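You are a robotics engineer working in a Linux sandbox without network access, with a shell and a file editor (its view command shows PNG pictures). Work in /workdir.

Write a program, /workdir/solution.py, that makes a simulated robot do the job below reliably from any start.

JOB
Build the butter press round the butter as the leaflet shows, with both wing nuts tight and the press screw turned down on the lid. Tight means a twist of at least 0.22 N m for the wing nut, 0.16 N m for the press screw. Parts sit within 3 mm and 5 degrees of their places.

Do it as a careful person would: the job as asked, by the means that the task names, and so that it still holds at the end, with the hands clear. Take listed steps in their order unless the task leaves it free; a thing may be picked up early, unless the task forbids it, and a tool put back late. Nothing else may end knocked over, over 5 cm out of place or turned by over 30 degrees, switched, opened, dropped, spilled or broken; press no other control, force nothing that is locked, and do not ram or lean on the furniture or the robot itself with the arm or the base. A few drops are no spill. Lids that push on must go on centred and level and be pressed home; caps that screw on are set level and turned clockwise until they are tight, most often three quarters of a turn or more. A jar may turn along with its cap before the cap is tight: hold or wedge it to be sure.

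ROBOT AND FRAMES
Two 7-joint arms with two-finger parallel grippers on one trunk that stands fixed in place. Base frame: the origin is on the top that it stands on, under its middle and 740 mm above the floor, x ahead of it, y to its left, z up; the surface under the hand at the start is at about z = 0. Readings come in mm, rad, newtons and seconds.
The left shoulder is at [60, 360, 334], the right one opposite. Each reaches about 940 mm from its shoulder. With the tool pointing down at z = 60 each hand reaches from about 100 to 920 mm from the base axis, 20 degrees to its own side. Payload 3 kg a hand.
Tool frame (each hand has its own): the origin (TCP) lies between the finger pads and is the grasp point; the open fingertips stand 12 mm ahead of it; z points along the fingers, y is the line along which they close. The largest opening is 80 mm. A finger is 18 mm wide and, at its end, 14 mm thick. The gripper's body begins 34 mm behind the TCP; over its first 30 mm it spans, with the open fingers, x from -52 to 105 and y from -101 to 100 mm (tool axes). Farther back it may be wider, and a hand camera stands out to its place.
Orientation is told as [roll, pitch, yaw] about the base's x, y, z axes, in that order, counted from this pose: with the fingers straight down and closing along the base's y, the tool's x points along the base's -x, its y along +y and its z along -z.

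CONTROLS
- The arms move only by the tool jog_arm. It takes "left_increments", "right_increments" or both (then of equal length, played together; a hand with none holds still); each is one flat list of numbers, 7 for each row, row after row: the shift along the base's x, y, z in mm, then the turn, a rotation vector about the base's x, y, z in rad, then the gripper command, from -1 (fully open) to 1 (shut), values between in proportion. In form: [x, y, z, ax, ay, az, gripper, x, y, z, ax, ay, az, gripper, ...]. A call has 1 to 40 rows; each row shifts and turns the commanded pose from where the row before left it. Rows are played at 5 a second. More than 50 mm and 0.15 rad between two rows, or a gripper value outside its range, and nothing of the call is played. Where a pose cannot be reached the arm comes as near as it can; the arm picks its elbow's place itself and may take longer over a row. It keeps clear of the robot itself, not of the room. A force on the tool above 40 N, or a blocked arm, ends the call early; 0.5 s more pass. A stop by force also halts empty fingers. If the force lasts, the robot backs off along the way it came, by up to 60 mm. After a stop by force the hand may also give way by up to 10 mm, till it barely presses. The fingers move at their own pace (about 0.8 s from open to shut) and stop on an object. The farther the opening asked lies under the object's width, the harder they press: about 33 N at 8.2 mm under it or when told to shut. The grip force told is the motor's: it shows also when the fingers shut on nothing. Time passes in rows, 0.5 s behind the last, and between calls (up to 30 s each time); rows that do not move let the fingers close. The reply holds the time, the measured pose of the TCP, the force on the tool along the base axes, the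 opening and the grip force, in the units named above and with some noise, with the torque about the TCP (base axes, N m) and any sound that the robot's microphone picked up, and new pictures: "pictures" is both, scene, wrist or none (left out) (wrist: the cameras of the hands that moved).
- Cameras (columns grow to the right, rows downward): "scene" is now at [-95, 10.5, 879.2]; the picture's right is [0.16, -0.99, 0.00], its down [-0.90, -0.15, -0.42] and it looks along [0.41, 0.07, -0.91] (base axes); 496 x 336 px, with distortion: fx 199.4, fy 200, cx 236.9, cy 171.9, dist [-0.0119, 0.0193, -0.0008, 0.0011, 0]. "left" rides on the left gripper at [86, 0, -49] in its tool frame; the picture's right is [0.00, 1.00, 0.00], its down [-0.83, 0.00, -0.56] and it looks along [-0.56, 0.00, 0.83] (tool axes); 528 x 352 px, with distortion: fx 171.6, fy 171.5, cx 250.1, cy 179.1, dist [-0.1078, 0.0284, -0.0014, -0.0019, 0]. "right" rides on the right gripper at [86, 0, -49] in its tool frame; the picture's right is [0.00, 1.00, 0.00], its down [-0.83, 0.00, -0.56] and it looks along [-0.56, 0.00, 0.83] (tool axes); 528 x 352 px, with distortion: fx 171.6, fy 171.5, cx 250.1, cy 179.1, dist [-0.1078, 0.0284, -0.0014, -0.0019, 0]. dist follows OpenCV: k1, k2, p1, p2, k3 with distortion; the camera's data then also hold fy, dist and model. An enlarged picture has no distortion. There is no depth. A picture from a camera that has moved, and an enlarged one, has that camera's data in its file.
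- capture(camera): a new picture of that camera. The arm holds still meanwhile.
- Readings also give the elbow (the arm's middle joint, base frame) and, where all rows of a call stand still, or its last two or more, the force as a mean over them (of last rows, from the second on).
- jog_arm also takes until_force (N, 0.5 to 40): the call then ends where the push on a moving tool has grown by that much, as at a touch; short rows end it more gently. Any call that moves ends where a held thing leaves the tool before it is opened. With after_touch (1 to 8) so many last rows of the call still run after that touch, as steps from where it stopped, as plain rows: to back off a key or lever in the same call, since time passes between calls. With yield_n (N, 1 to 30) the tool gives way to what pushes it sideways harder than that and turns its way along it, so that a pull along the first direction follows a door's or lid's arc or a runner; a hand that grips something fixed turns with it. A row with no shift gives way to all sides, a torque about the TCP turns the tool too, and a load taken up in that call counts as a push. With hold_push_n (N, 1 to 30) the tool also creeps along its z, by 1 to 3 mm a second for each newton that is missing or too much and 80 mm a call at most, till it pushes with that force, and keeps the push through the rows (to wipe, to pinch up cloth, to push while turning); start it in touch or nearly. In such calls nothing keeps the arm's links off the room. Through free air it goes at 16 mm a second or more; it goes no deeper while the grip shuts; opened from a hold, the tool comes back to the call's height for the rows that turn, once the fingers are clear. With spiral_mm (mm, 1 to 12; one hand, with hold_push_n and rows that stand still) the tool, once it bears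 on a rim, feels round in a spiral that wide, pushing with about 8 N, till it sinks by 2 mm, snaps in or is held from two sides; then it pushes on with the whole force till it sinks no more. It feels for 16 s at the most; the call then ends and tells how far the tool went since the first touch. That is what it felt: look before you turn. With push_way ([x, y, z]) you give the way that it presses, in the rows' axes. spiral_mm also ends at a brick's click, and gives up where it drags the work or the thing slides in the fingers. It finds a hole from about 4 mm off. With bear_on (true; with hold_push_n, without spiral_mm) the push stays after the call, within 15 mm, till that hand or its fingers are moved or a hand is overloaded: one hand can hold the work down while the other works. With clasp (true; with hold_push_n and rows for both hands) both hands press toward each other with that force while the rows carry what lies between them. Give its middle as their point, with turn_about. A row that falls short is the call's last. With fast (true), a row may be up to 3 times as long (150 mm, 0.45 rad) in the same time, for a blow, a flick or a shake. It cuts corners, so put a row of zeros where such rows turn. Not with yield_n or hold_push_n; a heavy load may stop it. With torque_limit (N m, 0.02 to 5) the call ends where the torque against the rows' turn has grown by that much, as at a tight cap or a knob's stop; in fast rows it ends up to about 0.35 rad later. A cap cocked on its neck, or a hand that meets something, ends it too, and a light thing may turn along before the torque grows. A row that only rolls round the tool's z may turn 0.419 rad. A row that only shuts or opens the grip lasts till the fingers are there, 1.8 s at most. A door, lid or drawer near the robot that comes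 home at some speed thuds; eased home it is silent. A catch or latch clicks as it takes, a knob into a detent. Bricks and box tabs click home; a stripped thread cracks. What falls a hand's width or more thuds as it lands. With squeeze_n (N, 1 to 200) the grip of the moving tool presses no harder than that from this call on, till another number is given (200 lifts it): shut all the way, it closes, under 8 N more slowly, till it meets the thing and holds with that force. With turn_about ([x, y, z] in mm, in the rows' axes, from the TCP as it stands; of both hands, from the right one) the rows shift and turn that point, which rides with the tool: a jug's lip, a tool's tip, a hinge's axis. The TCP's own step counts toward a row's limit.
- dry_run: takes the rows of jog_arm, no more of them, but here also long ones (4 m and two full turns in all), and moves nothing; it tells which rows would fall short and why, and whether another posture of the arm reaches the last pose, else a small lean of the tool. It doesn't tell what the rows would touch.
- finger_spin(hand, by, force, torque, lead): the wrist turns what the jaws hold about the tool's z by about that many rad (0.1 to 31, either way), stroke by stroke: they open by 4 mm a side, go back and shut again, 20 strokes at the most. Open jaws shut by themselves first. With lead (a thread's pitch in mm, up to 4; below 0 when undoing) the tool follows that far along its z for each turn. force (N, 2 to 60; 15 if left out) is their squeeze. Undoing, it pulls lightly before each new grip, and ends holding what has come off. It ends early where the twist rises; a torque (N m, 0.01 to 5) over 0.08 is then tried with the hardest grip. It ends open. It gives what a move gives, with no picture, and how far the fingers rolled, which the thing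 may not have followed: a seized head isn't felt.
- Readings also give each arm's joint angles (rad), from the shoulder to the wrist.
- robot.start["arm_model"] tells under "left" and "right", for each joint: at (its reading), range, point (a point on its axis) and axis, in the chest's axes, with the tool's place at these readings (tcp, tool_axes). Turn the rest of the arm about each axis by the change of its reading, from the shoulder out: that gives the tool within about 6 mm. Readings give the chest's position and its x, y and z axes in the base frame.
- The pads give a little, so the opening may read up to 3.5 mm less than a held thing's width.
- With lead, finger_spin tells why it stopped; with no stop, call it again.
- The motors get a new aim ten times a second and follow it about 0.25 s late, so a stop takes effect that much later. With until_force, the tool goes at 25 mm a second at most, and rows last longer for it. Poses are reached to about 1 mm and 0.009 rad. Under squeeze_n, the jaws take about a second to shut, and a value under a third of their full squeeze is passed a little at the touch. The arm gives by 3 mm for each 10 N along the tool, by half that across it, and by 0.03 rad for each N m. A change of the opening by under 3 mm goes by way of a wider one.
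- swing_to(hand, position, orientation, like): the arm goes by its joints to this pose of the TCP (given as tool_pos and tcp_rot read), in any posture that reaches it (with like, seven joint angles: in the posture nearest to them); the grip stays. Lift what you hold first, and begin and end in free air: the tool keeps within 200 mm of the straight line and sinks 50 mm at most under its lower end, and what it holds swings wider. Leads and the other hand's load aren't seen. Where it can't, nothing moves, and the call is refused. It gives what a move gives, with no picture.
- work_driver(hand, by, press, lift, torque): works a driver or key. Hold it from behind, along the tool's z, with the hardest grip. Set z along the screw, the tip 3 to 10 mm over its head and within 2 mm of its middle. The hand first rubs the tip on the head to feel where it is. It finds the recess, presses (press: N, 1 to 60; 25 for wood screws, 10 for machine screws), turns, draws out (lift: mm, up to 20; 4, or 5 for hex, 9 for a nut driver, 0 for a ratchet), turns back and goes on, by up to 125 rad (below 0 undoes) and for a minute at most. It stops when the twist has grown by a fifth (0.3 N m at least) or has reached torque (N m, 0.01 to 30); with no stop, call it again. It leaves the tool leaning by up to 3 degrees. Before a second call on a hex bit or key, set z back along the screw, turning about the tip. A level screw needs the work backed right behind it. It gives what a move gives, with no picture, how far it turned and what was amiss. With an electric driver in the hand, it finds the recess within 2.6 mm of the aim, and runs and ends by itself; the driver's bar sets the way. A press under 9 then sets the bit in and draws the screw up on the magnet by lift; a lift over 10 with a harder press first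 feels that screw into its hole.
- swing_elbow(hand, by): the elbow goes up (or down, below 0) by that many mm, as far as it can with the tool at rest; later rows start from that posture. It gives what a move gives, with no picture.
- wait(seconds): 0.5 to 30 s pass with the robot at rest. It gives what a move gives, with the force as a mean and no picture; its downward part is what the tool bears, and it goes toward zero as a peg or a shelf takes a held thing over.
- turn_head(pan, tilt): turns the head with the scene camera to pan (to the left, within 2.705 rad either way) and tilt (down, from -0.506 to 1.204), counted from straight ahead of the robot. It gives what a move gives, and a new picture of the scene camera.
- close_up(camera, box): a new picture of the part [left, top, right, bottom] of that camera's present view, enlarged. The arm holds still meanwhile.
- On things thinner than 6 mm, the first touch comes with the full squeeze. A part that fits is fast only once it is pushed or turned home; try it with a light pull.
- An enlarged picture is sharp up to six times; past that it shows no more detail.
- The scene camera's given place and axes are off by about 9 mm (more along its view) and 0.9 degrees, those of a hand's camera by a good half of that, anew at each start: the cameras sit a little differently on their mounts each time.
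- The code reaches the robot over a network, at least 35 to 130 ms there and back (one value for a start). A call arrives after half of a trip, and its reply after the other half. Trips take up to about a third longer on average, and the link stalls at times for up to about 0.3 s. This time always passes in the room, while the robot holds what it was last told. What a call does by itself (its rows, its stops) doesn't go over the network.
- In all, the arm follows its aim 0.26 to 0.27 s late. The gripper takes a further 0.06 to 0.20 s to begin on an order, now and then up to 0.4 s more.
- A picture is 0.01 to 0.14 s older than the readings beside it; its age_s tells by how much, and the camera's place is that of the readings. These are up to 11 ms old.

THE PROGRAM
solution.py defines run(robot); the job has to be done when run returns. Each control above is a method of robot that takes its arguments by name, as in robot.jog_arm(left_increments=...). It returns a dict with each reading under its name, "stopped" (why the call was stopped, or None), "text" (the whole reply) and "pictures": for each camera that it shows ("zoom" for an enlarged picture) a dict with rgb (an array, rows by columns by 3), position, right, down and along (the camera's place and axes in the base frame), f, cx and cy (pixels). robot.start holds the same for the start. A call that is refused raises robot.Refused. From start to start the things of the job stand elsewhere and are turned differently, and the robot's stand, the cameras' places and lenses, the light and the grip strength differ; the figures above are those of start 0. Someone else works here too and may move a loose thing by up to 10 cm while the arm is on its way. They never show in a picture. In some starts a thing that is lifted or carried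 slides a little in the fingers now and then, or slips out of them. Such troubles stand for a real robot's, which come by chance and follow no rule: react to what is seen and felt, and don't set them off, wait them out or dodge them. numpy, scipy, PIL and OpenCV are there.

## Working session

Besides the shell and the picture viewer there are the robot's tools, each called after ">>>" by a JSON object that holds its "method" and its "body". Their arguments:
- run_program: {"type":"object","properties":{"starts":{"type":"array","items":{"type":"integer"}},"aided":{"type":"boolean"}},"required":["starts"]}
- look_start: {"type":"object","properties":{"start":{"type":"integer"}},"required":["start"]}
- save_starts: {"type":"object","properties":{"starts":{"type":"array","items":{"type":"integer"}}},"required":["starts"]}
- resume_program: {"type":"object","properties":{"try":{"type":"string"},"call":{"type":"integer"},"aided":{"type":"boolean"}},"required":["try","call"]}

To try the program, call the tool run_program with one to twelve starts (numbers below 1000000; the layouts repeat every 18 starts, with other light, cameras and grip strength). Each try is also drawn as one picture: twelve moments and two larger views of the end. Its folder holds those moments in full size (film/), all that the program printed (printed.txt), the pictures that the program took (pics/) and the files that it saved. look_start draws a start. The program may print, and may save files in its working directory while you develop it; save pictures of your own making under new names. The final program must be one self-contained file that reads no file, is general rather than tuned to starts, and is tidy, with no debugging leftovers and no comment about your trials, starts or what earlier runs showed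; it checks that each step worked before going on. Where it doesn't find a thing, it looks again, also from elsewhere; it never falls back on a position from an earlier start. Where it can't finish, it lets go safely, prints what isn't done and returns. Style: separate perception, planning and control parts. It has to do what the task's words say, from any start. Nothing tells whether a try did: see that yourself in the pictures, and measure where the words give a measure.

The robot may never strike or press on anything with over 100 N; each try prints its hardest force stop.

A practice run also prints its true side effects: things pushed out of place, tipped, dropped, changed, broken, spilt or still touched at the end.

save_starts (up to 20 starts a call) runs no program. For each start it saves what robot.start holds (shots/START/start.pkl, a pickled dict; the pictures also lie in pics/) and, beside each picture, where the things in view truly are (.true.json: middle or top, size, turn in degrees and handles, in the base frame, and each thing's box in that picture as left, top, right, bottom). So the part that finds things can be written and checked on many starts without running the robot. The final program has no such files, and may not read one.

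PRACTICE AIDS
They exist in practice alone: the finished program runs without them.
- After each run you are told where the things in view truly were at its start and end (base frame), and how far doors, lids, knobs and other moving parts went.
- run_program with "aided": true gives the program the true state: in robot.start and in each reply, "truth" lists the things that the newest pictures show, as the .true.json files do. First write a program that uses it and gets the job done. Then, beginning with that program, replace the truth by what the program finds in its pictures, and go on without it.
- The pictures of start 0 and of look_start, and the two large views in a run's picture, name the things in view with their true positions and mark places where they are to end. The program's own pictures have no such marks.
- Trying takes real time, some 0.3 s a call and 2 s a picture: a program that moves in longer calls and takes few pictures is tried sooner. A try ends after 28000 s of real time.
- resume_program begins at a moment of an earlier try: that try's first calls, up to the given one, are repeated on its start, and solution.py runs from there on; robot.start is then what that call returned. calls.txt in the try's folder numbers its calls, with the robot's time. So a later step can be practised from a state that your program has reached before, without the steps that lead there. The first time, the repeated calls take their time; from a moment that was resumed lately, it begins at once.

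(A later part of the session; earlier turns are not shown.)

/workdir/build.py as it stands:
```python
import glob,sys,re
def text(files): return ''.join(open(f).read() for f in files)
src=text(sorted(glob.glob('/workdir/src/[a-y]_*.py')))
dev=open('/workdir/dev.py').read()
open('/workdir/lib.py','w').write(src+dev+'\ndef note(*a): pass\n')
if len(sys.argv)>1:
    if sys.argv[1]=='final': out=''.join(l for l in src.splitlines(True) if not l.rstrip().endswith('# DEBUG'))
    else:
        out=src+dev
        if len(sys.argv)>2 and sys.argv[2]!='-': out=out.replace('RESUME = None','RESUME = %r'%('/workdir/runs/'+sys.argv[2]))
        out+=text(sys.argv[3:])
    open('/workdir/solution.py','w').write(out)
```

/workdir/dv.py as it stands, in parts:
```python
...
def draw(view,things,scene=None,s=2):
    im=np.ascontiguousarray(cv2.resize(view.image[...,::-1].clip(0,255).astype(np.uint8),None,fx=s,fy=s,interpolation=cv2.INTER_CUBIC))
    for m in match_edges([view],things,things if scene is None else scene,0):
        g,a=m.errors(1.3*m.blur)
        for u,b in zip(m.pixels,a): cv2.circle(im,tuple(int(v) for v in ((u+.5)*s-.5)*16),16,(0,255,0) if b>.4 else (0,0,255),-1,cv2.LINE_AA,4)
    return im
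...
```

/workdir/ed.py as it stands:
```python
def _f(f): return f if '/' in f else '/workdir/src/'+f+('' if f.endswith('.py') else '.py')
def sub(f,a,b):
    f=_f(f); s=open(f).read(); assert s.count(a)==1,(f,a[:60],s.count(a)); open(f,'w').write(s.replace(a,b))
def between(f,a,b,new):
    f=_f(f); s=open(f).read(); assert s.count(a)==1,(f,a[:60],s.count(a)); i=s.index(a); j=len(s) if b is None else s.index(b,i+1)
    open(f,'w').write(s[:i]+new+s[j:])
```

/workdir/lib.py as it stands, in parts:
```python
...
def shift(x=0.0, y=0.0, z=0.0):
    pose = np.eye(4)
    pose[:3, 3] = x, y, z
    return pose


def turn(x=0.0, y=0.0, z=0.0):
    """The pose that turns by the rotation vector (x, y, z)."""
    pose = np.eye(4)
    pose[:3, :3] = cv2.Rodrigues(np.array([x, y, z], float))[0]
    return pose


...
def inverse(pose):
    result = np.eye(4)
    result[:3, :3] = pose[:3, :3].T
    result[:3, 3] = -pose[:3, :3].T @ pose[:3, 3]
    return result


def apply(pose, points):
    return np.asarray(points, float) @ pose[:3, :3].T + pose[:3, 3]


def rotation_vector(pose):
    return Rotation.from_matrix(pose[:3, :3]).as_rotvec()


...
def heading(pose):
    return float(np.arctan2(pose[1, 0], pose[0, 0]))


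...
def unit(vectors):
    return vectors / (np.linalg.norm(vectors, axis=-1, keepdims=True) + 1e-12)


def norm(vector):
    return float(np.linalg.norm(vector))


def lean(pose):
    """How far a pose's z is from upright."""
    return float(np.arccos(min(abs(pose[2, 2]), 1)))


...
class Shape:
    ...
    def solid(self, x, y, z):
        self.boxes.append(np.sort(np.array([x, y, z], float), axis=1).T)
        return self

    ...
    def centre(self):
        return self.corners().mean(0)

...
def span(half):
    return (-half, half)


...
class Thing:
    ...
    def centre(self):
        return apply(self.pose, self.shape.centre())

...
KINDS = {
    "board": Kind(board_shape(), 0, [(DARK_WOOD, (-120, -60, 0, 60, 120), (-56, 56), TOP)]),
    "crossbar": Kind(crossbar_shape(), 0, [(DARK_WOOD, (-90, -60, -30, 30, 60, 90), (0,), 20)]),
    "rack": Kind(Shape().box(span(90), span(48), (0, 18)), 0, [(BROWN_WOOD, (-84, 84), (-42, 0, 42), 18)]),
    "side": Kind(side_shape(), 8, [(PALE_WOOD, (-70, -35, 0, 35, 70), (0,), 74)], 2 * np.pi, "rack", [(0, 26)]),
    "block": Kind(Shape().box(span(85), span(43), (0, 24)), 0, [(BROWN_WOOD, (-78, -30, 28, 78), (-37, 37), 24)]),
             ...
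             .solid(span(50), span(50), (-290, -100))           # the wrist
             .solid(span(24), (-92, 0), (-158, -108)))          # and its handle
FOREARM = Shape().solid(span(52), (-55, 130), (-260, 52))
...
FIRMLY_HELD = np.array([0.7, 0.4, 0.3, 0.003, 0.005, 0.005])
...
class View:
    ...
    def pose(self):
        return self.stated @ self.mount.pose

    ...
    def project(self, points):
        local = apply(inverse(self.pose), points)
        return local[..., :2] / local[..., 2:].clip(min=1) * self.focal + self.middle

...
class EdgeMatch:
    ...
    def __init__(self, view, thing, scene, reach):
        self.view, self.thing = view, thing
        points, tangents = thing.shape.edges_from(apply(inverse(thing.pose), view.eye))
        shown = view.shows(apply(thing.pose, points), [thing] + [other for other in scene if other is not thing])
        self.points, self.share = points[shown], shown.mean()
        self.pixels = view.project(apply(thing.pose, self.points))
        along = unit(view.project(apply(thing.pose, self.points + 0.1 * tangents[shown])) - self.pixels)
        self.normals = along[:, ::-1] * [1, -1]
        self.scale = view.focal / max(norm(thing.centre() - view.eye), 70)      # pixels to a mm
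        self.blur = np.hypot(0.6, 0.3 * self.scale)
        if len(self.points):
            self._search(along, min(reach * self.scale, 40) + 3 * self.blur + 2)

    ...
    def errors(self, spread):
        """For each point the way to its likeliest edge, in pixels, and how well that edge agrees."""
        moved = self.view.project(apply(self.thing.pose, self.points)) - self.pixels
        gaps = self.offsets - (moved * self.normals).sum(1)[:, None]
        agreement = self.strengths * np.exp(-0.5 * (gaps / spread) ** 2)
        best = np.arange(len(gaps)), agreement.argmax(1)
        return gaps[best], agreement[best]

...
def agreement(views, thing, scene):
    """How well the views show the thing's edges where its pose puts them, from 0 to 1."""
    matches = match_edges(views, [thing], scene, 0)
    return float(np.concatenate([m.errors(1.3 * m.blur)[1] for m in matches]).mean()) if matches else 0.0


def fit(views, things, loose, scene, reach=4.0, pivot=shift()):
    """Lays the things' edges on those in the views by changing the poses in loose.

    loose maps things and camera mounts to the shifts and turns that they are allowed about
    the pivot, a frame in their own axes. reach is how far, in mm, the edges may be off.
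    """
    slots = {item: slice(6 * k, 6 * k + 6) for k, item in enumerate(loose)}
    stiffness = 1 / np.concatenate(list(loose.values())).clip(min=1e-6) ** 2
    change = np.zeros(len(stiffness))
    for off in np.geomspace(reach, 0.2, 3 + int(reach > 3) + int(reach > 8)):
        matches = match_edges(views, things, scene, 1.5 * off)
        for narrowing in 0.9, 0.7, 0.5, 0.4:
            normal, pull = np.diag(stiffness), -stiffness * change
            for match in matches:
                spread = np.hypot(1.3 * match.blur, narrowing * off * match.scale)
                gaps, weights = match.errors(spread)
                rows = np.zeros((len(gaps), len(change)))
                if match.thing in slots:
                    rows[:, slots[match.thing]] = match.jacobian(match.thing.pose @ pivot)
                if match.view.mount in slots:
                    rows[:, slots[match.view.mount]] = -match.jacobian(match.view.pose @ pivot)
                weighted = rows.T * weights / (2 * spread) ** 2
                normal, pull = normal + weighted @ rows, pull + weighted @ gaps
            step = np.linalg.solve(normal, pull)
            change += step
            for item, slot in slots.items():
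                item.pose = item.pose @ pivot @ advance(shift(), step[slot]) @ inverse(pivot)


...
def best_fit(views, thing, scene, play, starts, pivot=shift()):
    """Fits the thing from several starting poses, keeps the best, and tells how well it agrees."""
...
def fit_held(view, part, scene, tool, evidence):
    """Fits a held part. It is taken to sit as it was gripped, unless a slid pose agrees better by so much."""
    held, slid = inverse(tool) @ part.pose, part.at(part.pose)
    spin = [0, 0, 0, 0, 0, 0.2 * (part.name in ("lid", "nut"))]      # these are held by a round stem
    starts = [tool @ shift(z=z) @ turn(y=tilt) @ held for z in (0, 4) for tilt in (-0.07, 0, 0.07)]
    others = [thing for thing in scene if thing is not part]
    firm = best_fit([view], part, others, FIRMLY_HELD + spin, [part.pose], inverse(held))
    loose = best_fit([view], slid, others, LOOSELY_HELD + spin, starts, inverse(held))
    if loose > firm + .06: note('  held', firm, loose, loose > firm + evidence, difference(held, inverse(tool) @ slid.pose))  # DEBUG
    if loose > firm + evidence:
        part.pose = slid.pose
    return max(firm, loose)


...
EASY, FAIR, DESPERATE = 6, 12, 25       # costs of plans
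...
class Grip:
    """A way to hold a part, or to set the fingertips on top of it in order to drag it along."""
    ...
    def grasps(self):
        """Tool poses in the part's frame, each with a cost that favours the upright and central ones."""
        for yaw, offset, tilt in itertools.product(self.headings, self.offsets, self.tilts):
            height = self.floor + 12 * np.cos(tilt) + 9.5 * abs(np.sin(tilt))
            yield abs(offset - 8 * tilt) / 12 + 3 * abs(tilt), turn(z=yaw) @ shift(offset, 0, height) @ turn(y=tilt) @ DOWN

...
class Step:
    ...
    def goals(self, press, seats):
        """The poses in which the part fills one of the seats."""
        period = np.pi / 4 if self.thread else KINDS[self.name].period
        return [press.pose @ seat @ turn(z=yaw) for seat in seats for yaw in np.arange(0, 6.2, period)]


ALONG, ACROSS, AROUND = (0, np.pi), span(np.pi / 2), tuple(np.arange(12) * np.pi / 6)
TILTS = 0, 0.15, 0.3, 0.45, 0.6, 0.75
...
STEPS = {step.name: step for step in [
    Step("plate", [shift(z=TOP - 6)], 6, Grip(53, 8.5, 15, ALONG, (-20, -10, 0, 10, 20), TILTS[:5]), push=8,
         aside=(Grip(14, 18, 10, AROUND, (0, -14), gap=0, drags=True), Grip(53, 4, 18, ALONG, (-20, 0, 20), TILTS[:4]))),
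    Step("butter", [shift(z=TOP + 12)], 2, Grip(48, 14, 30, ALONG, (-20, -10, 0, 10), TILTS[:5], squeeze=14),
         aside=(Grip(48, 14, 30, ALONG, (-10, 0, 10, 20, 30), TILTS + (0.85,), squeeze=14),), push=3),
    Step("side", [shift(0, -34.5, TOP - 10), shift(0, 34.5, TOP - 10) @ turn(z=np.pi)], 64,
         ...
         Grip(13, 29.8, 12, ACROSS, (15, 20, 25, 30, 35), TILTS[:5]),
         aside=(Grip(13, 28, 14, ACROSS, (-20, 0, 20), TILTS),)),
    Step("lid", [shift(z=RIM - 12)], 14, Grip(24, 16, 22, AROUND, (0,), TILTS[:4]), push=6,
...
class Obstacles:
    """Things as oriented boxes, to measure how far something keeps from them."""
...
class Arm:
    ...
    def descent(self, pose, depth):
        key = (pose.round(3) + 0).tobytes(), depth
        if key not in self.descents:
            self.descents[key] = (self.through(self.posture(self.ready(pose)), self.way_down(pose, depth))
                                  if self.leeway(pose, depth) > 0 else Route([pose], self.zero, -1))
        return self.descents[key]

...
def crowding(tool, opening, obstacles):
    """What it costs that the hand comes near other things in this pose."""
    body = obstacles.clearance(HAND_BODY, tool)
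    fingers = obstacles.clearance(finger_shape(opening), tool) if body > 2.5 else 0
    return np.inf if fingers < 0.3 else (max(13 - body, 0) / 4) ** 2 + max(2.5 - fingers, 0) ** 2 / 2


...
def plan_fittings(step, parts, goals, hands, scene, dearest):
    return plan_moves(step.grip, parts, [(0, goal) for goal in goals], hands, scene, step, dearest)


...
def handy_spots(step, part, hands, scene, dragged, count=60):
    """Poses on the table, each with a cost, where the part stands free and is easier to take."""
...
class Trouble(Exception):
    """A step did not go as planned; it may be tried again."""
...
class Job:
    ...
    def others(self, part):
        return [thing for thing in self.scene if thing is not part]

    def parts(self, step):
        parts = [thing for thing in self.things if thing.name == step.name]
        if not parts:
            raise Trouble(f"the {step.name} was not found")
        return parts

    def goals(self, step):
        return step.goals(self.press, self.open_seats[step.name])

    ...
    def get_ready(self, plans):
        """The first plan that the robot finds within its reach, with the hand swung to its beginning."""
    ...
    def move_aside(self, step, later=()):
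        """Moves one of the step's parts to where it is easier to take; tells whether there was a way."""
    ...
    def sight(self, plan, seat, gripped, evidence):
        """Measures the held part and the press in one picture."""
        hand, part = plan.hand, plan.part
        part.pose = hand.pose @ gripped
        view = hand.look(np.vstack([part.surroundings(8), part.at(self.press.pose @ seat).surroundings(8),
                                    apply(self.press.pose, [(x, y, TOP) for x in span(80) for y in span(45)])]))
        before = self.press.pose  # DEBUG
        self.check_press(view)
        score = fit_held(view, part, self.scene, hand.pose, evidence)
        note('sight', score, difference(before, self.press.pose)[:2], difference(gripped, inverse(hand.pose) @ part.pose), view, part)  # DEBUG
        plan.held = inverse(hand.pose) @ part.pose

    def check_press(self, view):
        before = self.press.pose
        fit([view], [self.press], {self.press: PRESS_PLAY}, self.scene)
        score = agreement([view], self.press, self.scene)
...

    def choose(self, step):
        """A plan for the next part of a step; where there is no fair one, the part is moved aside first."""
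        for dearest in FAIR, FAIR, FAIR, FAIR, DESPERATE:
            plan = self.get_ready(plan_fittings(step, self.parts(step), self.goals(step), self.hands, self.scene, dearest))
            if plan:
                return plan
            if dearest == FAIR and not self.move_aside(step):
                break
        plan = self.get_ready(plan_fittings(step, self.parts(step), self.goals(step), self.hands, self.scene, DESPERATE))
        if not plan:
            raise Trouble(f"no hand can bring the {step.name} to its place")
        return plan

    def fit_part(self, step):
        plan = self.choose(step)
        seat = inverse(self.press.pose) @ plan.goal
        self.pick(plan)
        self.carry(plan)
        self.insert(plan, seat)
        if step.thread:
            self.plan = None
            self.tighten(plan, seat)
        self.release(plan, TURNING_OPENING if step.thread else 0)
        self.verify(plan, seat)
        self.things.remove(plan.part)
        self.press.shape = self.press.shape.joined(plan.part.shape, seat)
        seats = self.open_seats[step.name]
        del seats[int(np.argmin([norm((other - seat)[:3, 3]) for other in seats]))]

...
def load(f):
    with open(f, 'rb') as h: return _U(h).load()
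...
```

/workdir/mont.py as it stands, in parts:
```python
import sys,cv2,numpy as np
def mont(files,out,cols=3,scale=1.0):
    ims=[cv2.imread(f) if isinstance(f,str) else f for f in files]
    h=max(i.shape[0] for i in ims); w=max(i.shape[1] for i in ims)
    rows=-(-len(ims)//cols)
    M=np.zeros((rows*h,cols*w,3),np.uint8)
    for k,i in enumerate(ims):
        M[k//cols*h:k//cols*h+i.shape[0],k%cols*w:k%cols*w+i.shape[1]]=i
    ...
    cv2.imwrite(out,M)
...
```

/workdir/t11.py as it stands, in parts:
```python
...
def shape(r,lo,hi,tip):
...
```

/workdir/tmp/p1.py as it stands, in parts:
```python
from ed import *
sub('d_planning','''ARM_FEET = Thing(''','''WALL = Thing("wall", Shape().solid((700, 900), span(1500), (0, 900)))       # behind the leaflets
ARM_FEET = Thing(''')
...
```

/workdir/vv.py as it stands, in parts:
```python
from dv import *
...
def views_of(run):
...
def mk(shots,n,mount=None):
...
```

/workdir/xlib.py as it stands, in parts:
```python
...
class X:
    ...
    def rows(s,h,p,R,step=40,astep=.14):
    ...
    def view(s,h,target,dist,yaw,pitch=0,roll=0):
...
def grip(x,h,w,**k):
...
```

```bash
cd /workdir; python - <<'E'
import cv2,numpy as np
a=cv2.imread('runs/027_start119/film/09_403s.png'); print(a.shape)
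h,w=a.shape[:2]
c=a[int(h*.15):int(h*.75),int(w*.25):int(w*.7)]
cv2.imwrite('tmp/a.png',cv2.resize(c,None,fx=900/c.shape[1],fy=900/c.shape[1],interpolation=cv2.INTER_CUBIC))
E
```

```text
(400, 640, 3)
```

View /workdir/tmp/a.png

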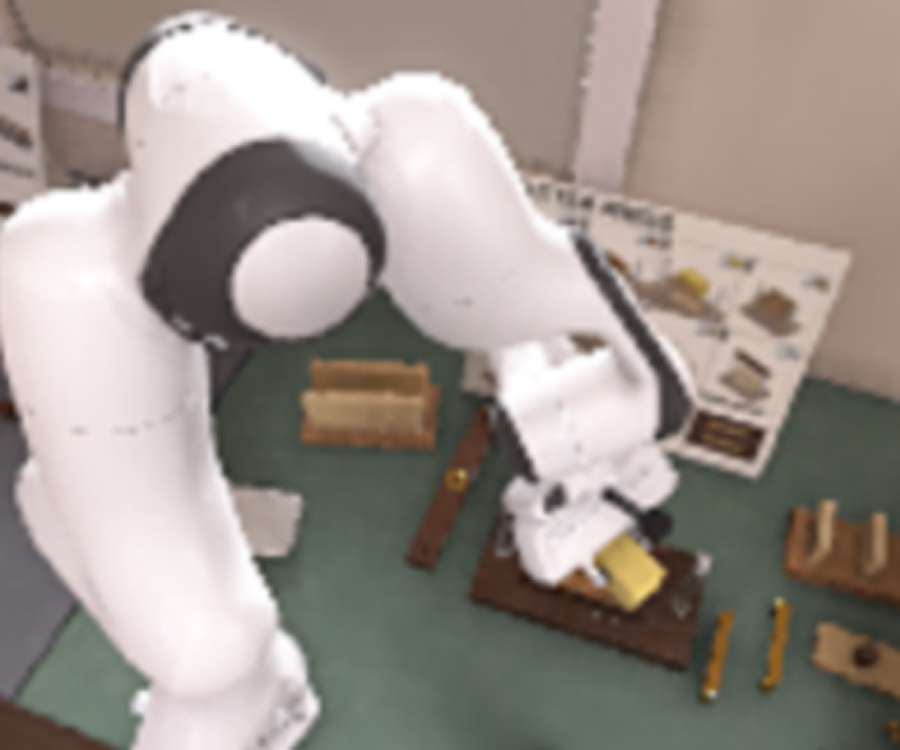

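```bash
cd /workdir; python - <<'E'
from ed import *
sub('b_kit','.solid(span(24), (-92, 0), (-158, -108)))','.solid(span(37), (-94, 0), (-160, -102)))')
E
python build.py; ./lg 027_start114 | grep -v -E "still 0\.[5-9]| off " | grep -A14 -E "plan clamp" | cut -c1-200 | head -24; ls runs/027_start114/*.pkl | tr '\n' ' '
```

```text
 347  696.9 plan clamp left fit 4.6 [0.00 15.0 45.1] 0.60 0.65 [291.5 -21.5]
 349  701.0 close look 0.85 [0.82 0.78] <clamp [249.5 -164.2 -0.00] 89.1 err [-0.55 -0.20 -0.00] -0.9 t0> v349
 352  705.3 gripped 12.4 [0.45 -0.06 -0.83]
 355  710.9 sight 0.96 [0.38 -0.31] [-0.00 -0.20 -0.02](0 -0 -1) v355 <clamp [291.8 -22.2 100.2] 77.1 err [-0.23 -0.12 0.17] 0.1 t0>
 358  717.3 insert [0.37 -0.07 0.33](-2 -2 2) [0.10 -0.10 0.10] [-0.03 -0.01 -0.02]
 362  721.4 verify 0.88 [-0.22 0.09 0.36](-1 -4 -1) v362 <clamp [292.1 -22.1 63.4] 76.6 err [0.06 -0.21 -0.64] -0.4 t0> <board [308.5 46.7 0.00] 76.7 err [0.48 -0.35 0.00] -0.3 t0>
 362  721.4 TROUBLE no hand can bring the clamp to its place [[276.0 -19.6 161.4] [-60.4 -879.5 419.5]]
 382  771.1 TROUBLE no hand can bring the clamp to its place [[444.9 360.1 351.3] [-60.3 -880.6 420.1]]
 398  810.5 TROUBLE no hand can bring the clamp to its place [[444.6 360.6 351.4] [-60.2 -879.7 420.2]]
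 414  849.4 TROUBLE no hand can bring the clamp to its place [[444.4 359.7 351.5] [-60.6 -879.4 419.7]]
 430  889.8 TROUBLE no hand can bring the clamp to its place [[444.0 360.4 351.7] [-61.0 -879.8 420.3]]
<run_path>.Trouble: it was tried too often

 430  889.8 END 1373.2 153.0
runs/027_start114/state130.pkl runs/027_start114/state151.pkl runs/027_start114/state170.pkl runs/027_start114/state190.pkl runs/027_start114/state321.pkl runs/027_start114/state339.pkl runs/027_start114/state36.pkl runs/027_start114/state362.pkl runs/027_start114/views.pkl 
```

```bash
cd /workdir; cat >> dv.py <<'E'

def state(path):
    job,n=load('/workdir/runs/'+path)
    for h in job.hands: h.arm.neighbour=h.arm.points[0]*[1,-1,1]
    for t in job.things:
        if t.kind: t.kind=KINDS[t.name]; t.shape=t.kind.shape
    return job
E
cat > t17.py <<'E'
from dv import *
np.set_printoptions(precision=1,suppress=True,linewidth=200)
job=state('027_start114/state362.pkl')
print([(t.name,t.pose[:2,3].round()) for t in job.things])
step=STEPS['clamp']; part=job.parts(step)[0]; ob=Obstacles(job.others(part))
for goal in job.goals(step):
  for c,g in step.grip.grasps():
    k=crowding(goal@g,20,ob)
    if k<30:
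        print('%.1f'%c,g[:2,3],'%.2f'%lean(g),'seat %.1f'%k,(goal@g)[:2,2],['%.2f'%h.arm.descent(goal@g,38).room for h in job.hands],'pick %.1f'%crowding(part.pose@g,29,ob),(part.pose@g)[:2,2],['%.2f'%h.arm.descent(part.pose@g,12).room for h in job.hands])
sp=handy_spots(step,part,job.hands,job.others(part),False); print(len(sp),[(round(c,1),p[:2,3],round(heading(p),1)) for c,p in sp[:8]])
E
python t17.py; ./lg 027_start114 190 321 | grep -v -E "still 0\.[5-9]| off " | cut -c1-200 | head -40
```

```text
[('leaflet', array([526.,  38.])), ('leaflet', array([ 420., -516.])), ('leaflet', array([530., -47.])), ('leaflet', array([520.,  97.])), ('crossbar', array([148., 109.])), ('rack', array([430., 389.])), ('block', array([ 444., -204.])), ('screw', array([ 439., -262.])), ('lid', array([ 343., -242.])), ('clamp', array([ 272., -125.])), ('nut', array([ 389., -337.])), ('nut', array([ 139., -167.])), ('dish', array([280., 465.])), ('clutter', array([ 121., -565.])), ('clutter', array([ 229., -497.])), ('clutter', array([ 299., -583.]))]
2.3 [  0. -15.] 0.45 seat 4.9 [-0.4  0.1] ['1.02', '0.61'] pick inf [-0.4  0. ] ['0.78', '0.59']
2.6 [  0. -15.] 0.60 seat 1.5 [-0.5  0.1] ['1.02', '0.60'] pick inf [-0.6  0.1] ['0.77', '0.76']
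2.4 [  0. -20.] 0.30 seat 5.4 [-0.3  0.1] ['0.85', '0.58'] pick inf [-0.3  0. ] ['0.76', '0.45']
2.7 [  0. -20.] 0.45 seat 1.7 [-0.4  0.1] ['1.01', '0.61'] pick inf [-0.4  0. ] ['0.78', '0.62']
3.1 [  0. -20.] 0.60 seat 1.4 [-0.5  0.1] ['1.02', '0.60'] pick inf [-0.6  0.1] ['0.77', '0.79']
2.8 [  0. -25.] 0.30 seat 3.3 [-0.3  0.1] ['0.88', '0.58'] pick inf [-0.3  0. ] ['0.76', '0.47']
3.1 [  0. -25.] 0.45 seat 1.4 [-0.4  0.1] ['1.01', '0.61'] pick inf [-0.4  0. ] ['0.78', '0.64']
3.5 [  0. -25.] 0.60 seat 1.4 [-0.5  0.1] ['1.02', '0.60'] pick inf [-0.6  0.1] ['0.77', '0.81']
2.8 [  0. -30.] 0.15 seat 8.3 [-0.1  0. ] ['0.71', '0.55'] pick inf [-0.1  0. ] ['0.71', '0.34']
3.2 [  0. -30.] 0.30 seat 1.9 [-0.3  0.1] ['0.91', '0.58'] pick inf [-0.3  0. ] ['0.76', '0.50']
3.5 [  0. -30.] 0.45 seat 1.4 [-0.4  0.1] ['1.01', '0.61'] pick inf [-0.4  0. ] ['0.78', '0.66']
3.9 [  0. -30.] 0.60 seat 1.4 [-0.5  0.1] ['1.02', '0.60'] pick inf [-0.6  0.1] ['0.77', '0.84']
3.3 [  0. -35.] 0.15 seat 3.6 [-0.1  0. ] ['0.74', '0.55'] pick inf [-0.1  0. ] ['0.72', '0.36']
3.6 [  0. -35.] 0.30 seat 1.4 [-0.3  0.1] ['0.94', '0.58'] pick inf [-0.3  0. ] ['0.76', '0.52']
4.0 [  0. -35.] 0.45 seat 1.4 [-0.4  0.1] ['1.01', '0.61'] pick inf [-0.4  0. ] ['0.78', '0.69']
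4.3 [  0. -35.] 0.60 seat 1.4 [-0.5  0.1] ['1.02', '0.60'] pick inf [-0.6  0.1] ['0.77', '0.86']
2.3 [ 0. 15.] 0.45 seat 4.9 [ 0.4 -0.1] ['-1.00', '1.12'] pick inf [ 0.4 -0. ] ['0.91', '0.20']
2.6 [ 0. 15.] 0.60 seat 1.5 [ 0.5 -0.1] ['-1.00', '1.15'] pick inf [ 0.6 -0.1] ['0.93', '0.24']
2.4 [ 0. 20.] 0.30 seat 5.4 [ 0.3 -0.1] ['0.00', '1.09'] pick inf [ 0.3 -0. ] ['0.89', '0.17']
2.7 [ 0. 20.] 0.45 seat 1.7 [ 0.4 -0.1] ['-1.00', '1.12'] pick inf [ 0.4 -0. ] ['0.91', '0.20']
3.1 [ 0. 20.] 0.60 seat 1.4 [ 0.5 -0.1] ['-1.00', '1.15'] pick inf [ 0.6 -0.1] ['0.93', '0.23']
2.8 [ 0. 25.] 0.30 seat 3.3 [ 0.3 -0.1] ['0.00', '1.09'] pick inf [ 0.3 -0. ] ['0.89', '0.17']
3.1 [ 0. 25.] 0.45 seat 1.4 [ 0.4 -0.1] ['-1.00', '1.12'] pick inf [ 0.4 -0. ] ['0.91', '0.20']
3.5 [ 0. 25.] 0.60 seat 1.4 [ 0.5 -0.1] ['-1.00', '1.15'] pick inf [ 0.6 -0.1] ['0.93', '0.23']
2.8 [ 0. 30.] 0.15 seat 8.3 [ 0.1 -0. ] ['0.05', '1.06'] pick inf [ 0.1 -0. ] ['0.86', '-1.00']
3.2 [ 0. 30.] 0.30 seat 1.9 [ 0.3 -0.1] ['0.00', '1.09'] pick inf [ 0.3 -0. ] ['0.89', '0.17']
3.5 [ 0. 30.] 0.45 seat 1.4 [ 0.4 -0.1] ['-1.00', '1.12'] pick inf [ 0.4 -0. ] ['0.91', '0.20']
3.9 [ 0. 30.] 0.60 seat 1.4 [ 0.5 -0.1] ['-1.00', '1.15'] pick inf [ 0.6 -0.1] ['0.93', '0.23']
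3.3 [ 0. 35.] 0.15 seat 3.6 [ 0.1 -0. ] ['0.03', '1.06'] pick inf [ 0.1 -0. ] ['0.86', '-1.00']
3.6 [ 0. 35.] 0.30 seat 1.4 [ 0.3 -0.1] ['-1.00', '1.09'] pick inf [ 0.3 -0. ] ['0.89', '0.17']
4.0 [ 0. 35.] 0.45 seat 1.4 [ 0.4 -0.1] ['-1.00', '1.12'] pick inf [ 0.4 -0. ] ['0.91', '0.20']
4.3 [ 0. 35.] 0.60 seat 1.4 [ 0.5 -0.1] ['-1.00', '1.15'] pick 5.2 [ 0.6 -0.1] ['0.93', '0.22']
2.3 [  0. -15.] 0.45 seat 4.9 [ 0.4 -0.1] ['-1.00', '1.12'] pick inf [-0.4  0. ] ['0.78', '0.59']
2.6 [  0. -15.] 0.60 seat 1.5 [ 0.5 -0.1] ['-1.00', '1.15'] pick inf [-0.6  0.1] ['0.77', '0.76']
2.4 [  0. -20.] 0.30 seat 5.4 [ 0.3 -0.1] ['0.00', '1.09'] pick inf [-0.3  0. ] ['0.76', '0.45']
2.7 [  0. -20.] 0.45 seat 1.7 [ 0.4 -0.1] ['-1.00', '1.12'] pick inf [-0.4  0. ] ['0.78', '0.62']
3.1 [  0. -20.] 0.60 seat 1.4 [ 0.5 -0.1] ['-1.00', '1.15'] pick inf [-0.6  0.1] ['0.77', '0.79']
2.8 [  0. -25.] 0.30 seat 3.3 [ 0.3 -0.1] ['0.00', '1.09'] pick inf [-0.3  0. ] ['0.76', '0.47']
3.1 [  0. -25.] 0.45 seat 1.4 [ 0.4 -0.1] ['-1.00', '1.12'] pick inf [-0.4  0. ] ['0.78', '0.64']
3.5 [  0. -25.] 0.60 seat 1.4 [ 0.5 -0.1] ['-1.00', '1.15'] pick inf [-0.6  0.1] ['0.77', '0.81']
2.8 [  0. -30.] 0.15 seat 8.3 [ 0.1 -0. ] ['0.05', '1.06'] pick inf [-0.1  0. ] ['0.71', '0.34']
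3.2 [  0. -30.] 0.30 seat 1.9 [ 0.3 -0.1] ['0.00', '1.09'] pick inf [-0.3  0. ] ['0.76', '0.50']
3.5 [  0. -30.] 0.45 seat 1.4 [ 0.4 -0.1] ['-1.00', '1.12'] pick inf [-0.4  0. ] ['0.78', '0.66']
3.9 [  0. -30.] 0.60 seat 1.4 [ 0.5 -0.1] ['-1.00', '1.15'] pick inf [-0.6  0.1] ['0.77', '0.84']
3.3 [  0. -35.] 0.15 seat 3.6 [ 0.1 -0. ] ['0.03', '1.06'] pick inf [-0.1  0. ] ['0.72', '0.36']
3.6 [  0. -35.] 0.30 seat 1.4 [ 0.3 -0.1] ['-1.00', '1.09'] pick inf [-0.3  0. ] ['0.76', '0.52']
4.0 [  0. -35.] 0.45 seat 1.4 [ 0.4 -0.1] ['-1.00', '1.12'] pick inf [-0.4  0. ] ['0.78', '0.69']
4.3 [  0. -35.] 0.60 seat 1.4 [ 0.5 -0.1] ['-1.00', '1.15'] pick inf [-0.6  0.1] ['0.77', '0.86']
2.3 [ 0. 15.] 0.45 seat 4.9 [-0.4  0.1] ['1.02', '0.61'] pick inf [ 0.4 -0. ] ['0.91', '0.20']
2.6 [ 0. 15.] 0.60 seat 1.5 [-0.5  0.1] ['1.02', '0.60'] pick inf [ 0.6 -0.1] ['0.93', '0.24']
2.4 [ 0. 20.] 0.30 seat 5.4 [-0.3  0.1] ['0.85', '0.58'] pick inf [ 0.3 -0. ] ['0.89', '0.17']
2.7 [ 0. 20.] 0.45 seat 1.7 [-0.4  0.1] ['1.01', '0.61'] pick inf [ 0.4 -0. ] ['0.91', '0.20']
3.1 [ 0. 20.] 0.60 seat 1.4 [-0.5  0.1] ['1.02', '0.60'] pick inf [ 0.6 -0.1] ['0.93', '0.23']
2.8 [ 0. 25.] 0.30 seat 3.3 [-0.3  0.1] ['0.88', '0.58'] pick inf [ 0.3 -0. ] ['0.89', '0.17']
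3.1 [ 0. 25.] 0.45 seat 1.4 [-0.4  0.1] ['1.01', '0.61'] pick inf [ 0.4 -0. ] ['0.91', '0.20']
3.5 [ 0. 25.] 0.60 seat 1.4 [-0.5  0.1] ['1.02', '0.60'] pick inf [ 0.6 -0.1] ['0.93', '0.23']
2.8 [ 0. 30.] 0.15 seat 8.3 [-0.1  0. ] ['0.71', '0.55'] pick inf [ 0.1 -0. ] ['0.86', '-1.00']
3.2 [ 0. 30.] 0.30 seat 1.9 [-0.3  0.1] ['0.91', '0.58'] pick inf [ 0.3 -0. ] ['0.89', '0.17']
3.5 [ 0. 30.] 0.45 seat 1.4 [-0.4  0.1] ['1.01', '0.61'] pick inf [ 0.4 -0. ] ['0.91', '0.20']
3.9 [ 0. 30.] 0.60 seat 1.4 [-0.5  0.1] ['1.02', '0.60'] pick inf [ 0.6 -0.1] ['0.93', '0.23']
3.3 [ 0. 35.] 0.15 seat 3.6 [-0.1  0. ] ['0.74', '0.55'] pick inf [ 0.1 -0. ] ['0.86', '-1.00']
3.6 [ 0. 35.] 0.30 seat 1.4 [-0.3  0.1] ['0.94', '0.58'] pick inf [ 0.3 -0. ] ['0.89', '0.17']
4.0 [ 0. 35.] 0.45 seat 1.4 [-0.4  0.1] ['1.01', '0.61'] pick inf [ 0.4 -0. ] ['0.91', '0.20']
4.3 [ 0. 35.] 0.60 seat 1.4 [-0.5  0.1] ['1.02', '0.60'] pick 5.2 [ 0.6 -0.1] ['0.93', '0.22']
60 [(np.float64(0.3), array([ 316., -156.]), 1.5), (np.float64(0.8), array([ 268., -156.]), 3.1), (np.float64(0.8), array([ 268., -156.]), -0.1), (np.float64(0.8), array([ 268., -156.]), 2.3), (np.float64(1.0), array([ 244., -156.]), 0.7), (np.float64(1.0), array([ 220., -132.]), 2.3), (np.float64(1.0), array([ 220., -132.]), 1.3), (np.float64(1.0), array([ 340., -132.]), 1.3)]
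 190  423.4 verify 0.97 [0.01 0.46 -1.05](2 5 -1) v190 <side [342.4 39.3 16.9] 77.1 err [-0.53 -0.49 -1.05] 0.1 t0> <board [309.2 46.9 0.00] 77.2 err [0.16 -0.13 0.00] 0.2 t0>
 196  438.3 plan end right fit 2.16 [0.00 15.0 69.8] 0.60 0.83 [296.6 -8.2]
 198  440.8 close look 0.95 [0.08 0.95] <end [443.3 -203.6 8.0] -95.0 err [-0.73 0.41 -0.00] -0.0 t0> v198
 201  445.9 gripped 12.0 [-0.19 0.30 -0.23]
 204  452.7   held 0.63 0.90 True [4.3 0.02 8.4](-0 59 -0)
 204  452.7 sight 0.90 [-0.42 -0.21] [4.3 0.02 8.4](-0 59 -0) v204 <end [287.1 -5.6 96.0] -103.1 err [-8.0 1.86 -5.0] -0.1 t0>
 208  459.7 insert [1.09 0.01 56.2](-5 -9 2) [-0.10 -0.10 2.00] [-0.02 -0.08 0.00]
 211  462.3   held 0.85 0.92 True [0.90 0.29 -0.75](-0 12 1)
 211  462.3 sight 0.92 [-0.07 0.22] [0.90 0.29 -0.75](-0 12 1) v211 <end [303.3 -10.2 106.7] -102.7 err [-3.2 1.02 1.69] 0.3 t7>
 215  469.4 insert [0.25 1.13 55.5](-1 3 -1) [-2.10 0.40 2.60] [0.02 -0.01 0.03]
 218  472.0   held 0.34 0.83 True [4.8 0.23 10.1](-0 66 1)
 218  472.0 sight 0.83 [-0.12 -0.31] [4.8 0.23 10.1](-0 66 1) v218 <end [286.7 -6.4 94.1] -102.7 err [-19.6 5.3 -4.9] 0.3 t21>
 222  479.4 insert [-0.20 0.70 49.6](-2 -4 0) [-0.70 0.00 3.0] [0.00 0.00 -0.02]
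 224  481.2   held 0.38 0.77 True [-11.2 0.11 -6.3](-0 -173 0)
 224  481.2 sight 0.77 [0.27 0.13] [-11.2 0.11 -6.3](-0 -173 0) v224 <end [318.5 -13.1 106.2] -102.7 err [-5.1 1.66 -0.79] 0.3 t26>
 228  488.3 insert [0.26 0.56 57.1](-6 -2 0) [-0.80 -0.10 1.10] [0.00 -0.01 0.05]
 230  489.9   held 0.25 0.66 True [3.7 0.11 7.8](-0 53 -0)
 230  489.9 sight 0.66 [-0.15 -0.37] [3.7 0.11 7.8](-0 53 -0) v230 <end [276.1 -5.3 100.8] -102.7 err [-20.0 5.1 -0.06] 0.3 t16>
 234  497.4 insert [-0.50 0.38 52.2](-5 -1 -5) [0.10 -0.20 0.30] [0.01 -0.04 -0.02]
 236  499.2   held 0.39 0.72 True [0.92 0.07 2.36](-0 19 0)
 236  499.2 sight 0.72 [-0.03 0.26] [0.92 0.07 2.36](-0 19 0) v236 <end [300.2 -9.3 104.5] -102.9 err [-15.9 4.1 -1.50] 0.1 t29>
 240  506.2 insert [-0.15 0.63 52.7](3 -2 4) [-1.50 0.50 4.4] [0.03 0.00 0.01]
 242  507.8 sight 0.76 [0.06 0.07] [-1.42 0.14 -0.18](-0 -2 0) v242 <end [300.2 -9.6 101.0] -102.6 err [-13.3 3.5 0.04] 0.4 t27>
 246  514.9 insert [-0.08 0.30 51.9](2 -13 1) [-1.50 0.40 2.60] [0.03 0.00 0.00]
 248  516.7   held 0.26 0.78 True [3.7 0.16 7.5](-0 53 1)
 248  516.7 sight 0.78 [-0.08 -0.05] [3.7 0.16 7.5](-0 53 1) v248 <end [287.3 -5.2 96.1] -102.7 err [-20.1 5.4 -3.9] 0.3 t27>
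 252  523.8 insert [0.24 0.95 54.8](-3 -2 0) [-1.20 0.40 3.2] [-0.01 -0.02 0.02]
 254  525.4   held 0.45 0.83 True [2.78 0.16 5.8](-0 42 1)
 254  525.4 sight 0.83 [-0.02 -0.11] [2.78 0.16 5.8](-0 42 1) v254 <end [299.8 -10.3 102.2] -102.8 err [-18.6 4.8 -3.8] 0.2 t30>
 258  532.5 insert [-0.06 0.73 51.8](-1 -4 1) [-1.40 -0.20 3.7] [-0.02 0.00 0.02]
 261  535.4   held 0.49 0.72 True [1.27 0.20 2.27](-0 24 2)
 261  535.4 sight 0.72 [-0.10 -0.02] [1.27 0.20 2.27](-0 24 2) v261 <end [300.2 -8.0 102.9] -102.7 err [-16.2 4.2 -1.08] 0.3 t29>
 265  542.1 insert [0.64 0.57 55.3](2 -6 -0) [-0.40 0.30 3.5] [-0.04 -0.02 0.01]
 267  543.7   held 0.50 0.79 True [5.3 0.27 10.7](-0 70 1)
 267  543.7 sight 0.79 [-0.05 0.02] [5.3 0.27 10.7](-0 70 1) v267 <end [286.4 -8.0 95.1] -102.7 err [-22.3 5.6 -6.0] 0.3 t28>
 271  550.9 insert [0.83 0.43 49.8](-0 -4 -0) [-0.70 -0.10 4.8] [-0.02 -0.01 0.01]
 274  553.7   held 0.31 0.63 True [3.8 0.16 6.7](0 56 2)
 274  553.7 sight 0.63 [0.06 0.16] [3.8 0.16 6.7](0 56 2) v274 <end [299.9 -7.2 104.2] -102.8 err [-19.7 4.9 -4.8] 0.2 t31>
 278  560.7 insert [1.12 1.01 54.8](3 0 0) [-0.50 0.10 3.3] [0.00 -0.03 0.01]
 279  562.3 TROUBLE the end does not go in [[-59.8 880.6 420.0] [312.6 -14.2 174.7]]
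```

```bash
cd /workdir; python vv.py 027_start114 204 204r
```

```text
(no output)
```

View /workdir/tmp/a.png

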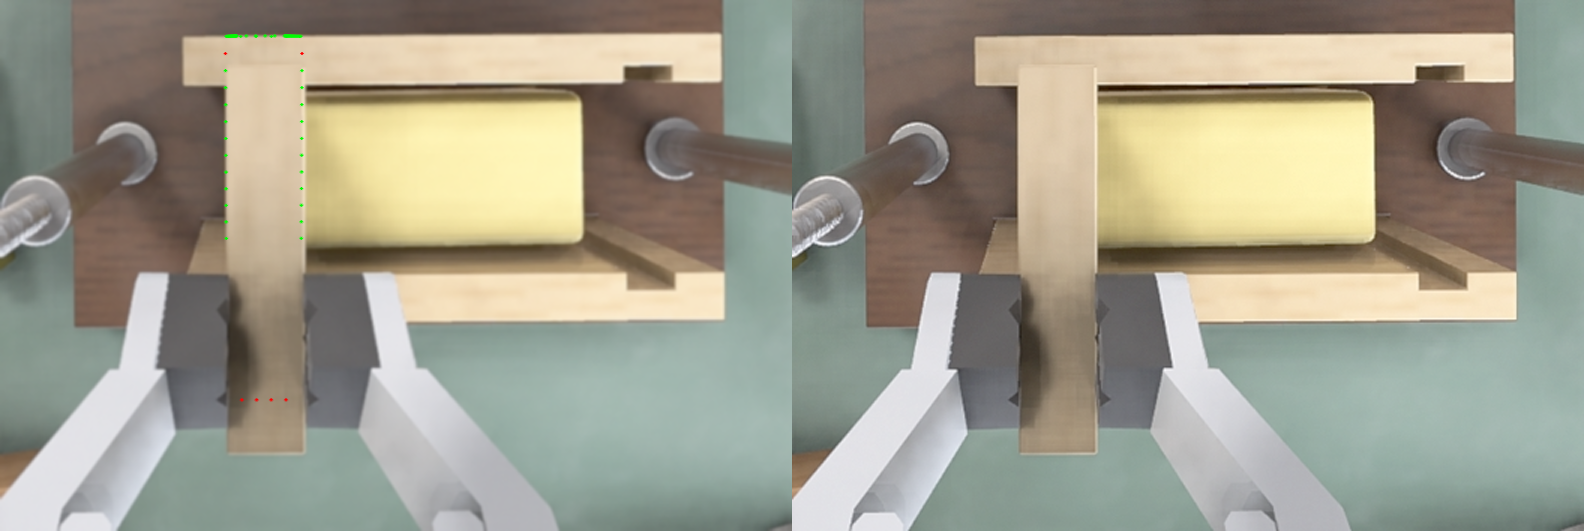

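```bash
cd /workdir; cat > tmp/p2.py <<'E'
from ed import *
sub('c_perception','''        along = unit(view.project(apply(thing.pose, self.points + 0.1 * tangents[shown])) - self.pixels)
''','''        along = unit(view.project(apply(thing.pose, self.points + 0.1 * tangents[shown])) - self.pixels)
        rays = unit(self.points - apply(inverse(thing.pose), view.eye))
        self.lengths = np.linalg.norm(np.cross(rays, tangents[shown]), axis=1)      # 0 for an edge seen end-on
''')
sub('c_perception','''        self.points, self.share = points[shown], shown.mean()
''','''        self.points = points[shown]
''')
sub('c_perception','''    return float(np.concatenate([m.errors(1.3 * m.blur)[1] for m in matches]).mean()) if matches else 0.0
''','''    return sum(m.errors(1.3 * m.blur)[1] @ m.lengths for m in matches) / (sum(m.lengths.sum() for m in matches) + 1e-6)
''')
sub('c_perception','weighted = rows.T * weights / (2','weighted = rows.T * weights * match.lengths / (2')
sub('d_planning','aside=(Grip(13, 28, 14, ACROSS, (-20, 0, 20), TILTS),)','aside=(Grip(13, 28, 14, ACROSS, (-20, 0, 20, 40), TILTS),)')
between('f_job','    def choose(self, step):','    def fit_part','''    def choose(self, step):
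        """A plan for the next part of a step; where there is no fair one, the part is moved aside first."""
        def fitting(dearest):
            return self.get_ready(plan_fittings(step, self.parts(step), self.goals(step), self.hands, self.scene, dearest))

        plan = fitting(FAIR)
        for _ in range(3):
            if plan or not self.move_aside(step):
                break
            plan = fitting(FAIR)
        plan = plan or fitting(DESPERATE)
        if not plan:
            raise Trouble(f"no hand can bring the {step.name} to its place")
        return plan

''')
sub('f_job','''        plan.held = inverse(hand.pose) @ part.pose

    def check_press''','''        plan.held = inverse(hand.pose) @ part.pose
        if score < part.kind.faintest or abs(rotation_vector(plan.held @ inverse(gripped))[1]) > 0.15:
            raise Trouble(f"the {part.name} has shifted in the fingers")

    def check_press''')
E
PYTHONPATH=. python tmp/p2.py; grep -n "\.share" src/*; python build.py dev -; cat > t18.py <<'E'
# refit all logged sights with the present code
from vv import *
np.set_printoptions(precision=1,suppress=True,linewidth=200)
shots,views=views_of('027_start114')
rec=[v for v in views if v[1]==204][-1]; v=mk(shots,204,rec[4]); scene=rec[2]
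part=[t for t in scene if np.allclose(t.pose,rec[3][0].pose)][0]
tr=[t for t in shots[204]['truth'] if t['name']=='short mould end' and t['centre'][2]>100][0]
part.pose=shift(tr['centre'][0],tr['centre'][1],tr['centre'][2]-32)@turn(z=heading(part.pose))
import lib; lib.note=lambda *a: print(a)
print(fit_held(v,part,scene,shots[204]['pose'],0.11),part.centre(),tr['centre'])
E
python t18.py
```

```text
('  held', np.float64(0.5678647795839942), np.float64(0.8275515642639966), np.True_, array([-4.6, -0. ,  0.3,  0. , -0.1, -0. ]))
0.8275515642639966 [298.2  -8.3 130.1] [297.0, -8.0, 133.0]
```

```bash
cd /workdir; cat >> t18.py <<'E'
a=draw(v,[part],scene,1.5)
part.pose=shift(tr['centre'][0],tr['centre'][1],tr['centre'][2]-32)@turn(z=heading(part.pose))
print(fit_held(v,part,scene,shots[204]['pose'],9),part.centre(),tr)
mont([a,draw(v,[part],scene,1.5)],'tmp/a.png',2)
E
python t18.py | tail -1
```

```text
0.827263008361357 [296.8  -7.8 133.1] {'name': 'short mould end', 'centre': [297.0, -8.0, 133.0], 'size': [13.0, 64.0, 64.0], 'yaw': -103.0, 'tilt': 0, 'foot_top_z': [101.0, 165.0]}
```

View /workdir/tmp/a.png

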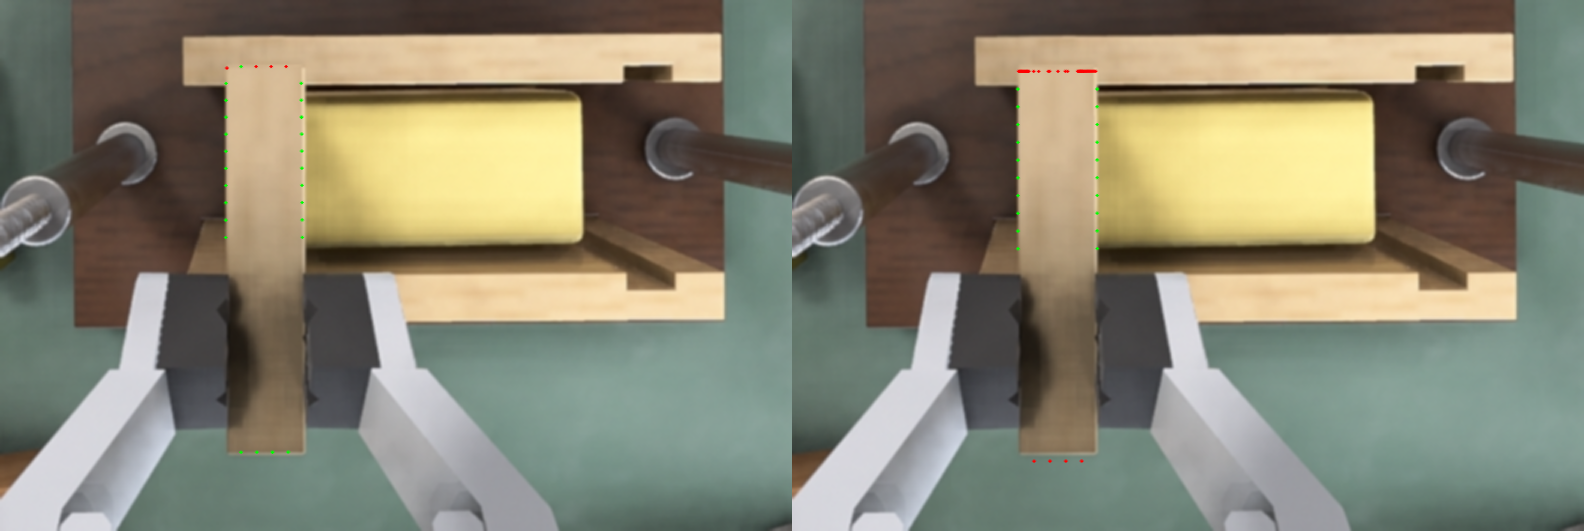

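```bash
cd /workdir; python - <<'E'
from ed import *
sub('c_perception','''    firm = best_fit([view], part, others, FIRMLY_HELD + spin, [part.pose], inverse(held))
''','''    firm = best_fit([view], part, others, FIRMLY_HELD + spin, [tool @ shift(x) @ held for x in (0, -1, 1)], inverse(held))
''')
E
python build.py dev -; python t18.py | cut -c1-150
```

```text
0.8325228025524088 [295.8  -7.6 133.7] [297.0, -8.0, 133.0]
0.8324646509903573 [295.8  -7.6 133.7] {'name': 'short mould end', 'centre': [297.0, -8.0, 133.0], 'size': [13.0, 64.0, 64.0], 'yaw': -103.0, 'tilt': 
```

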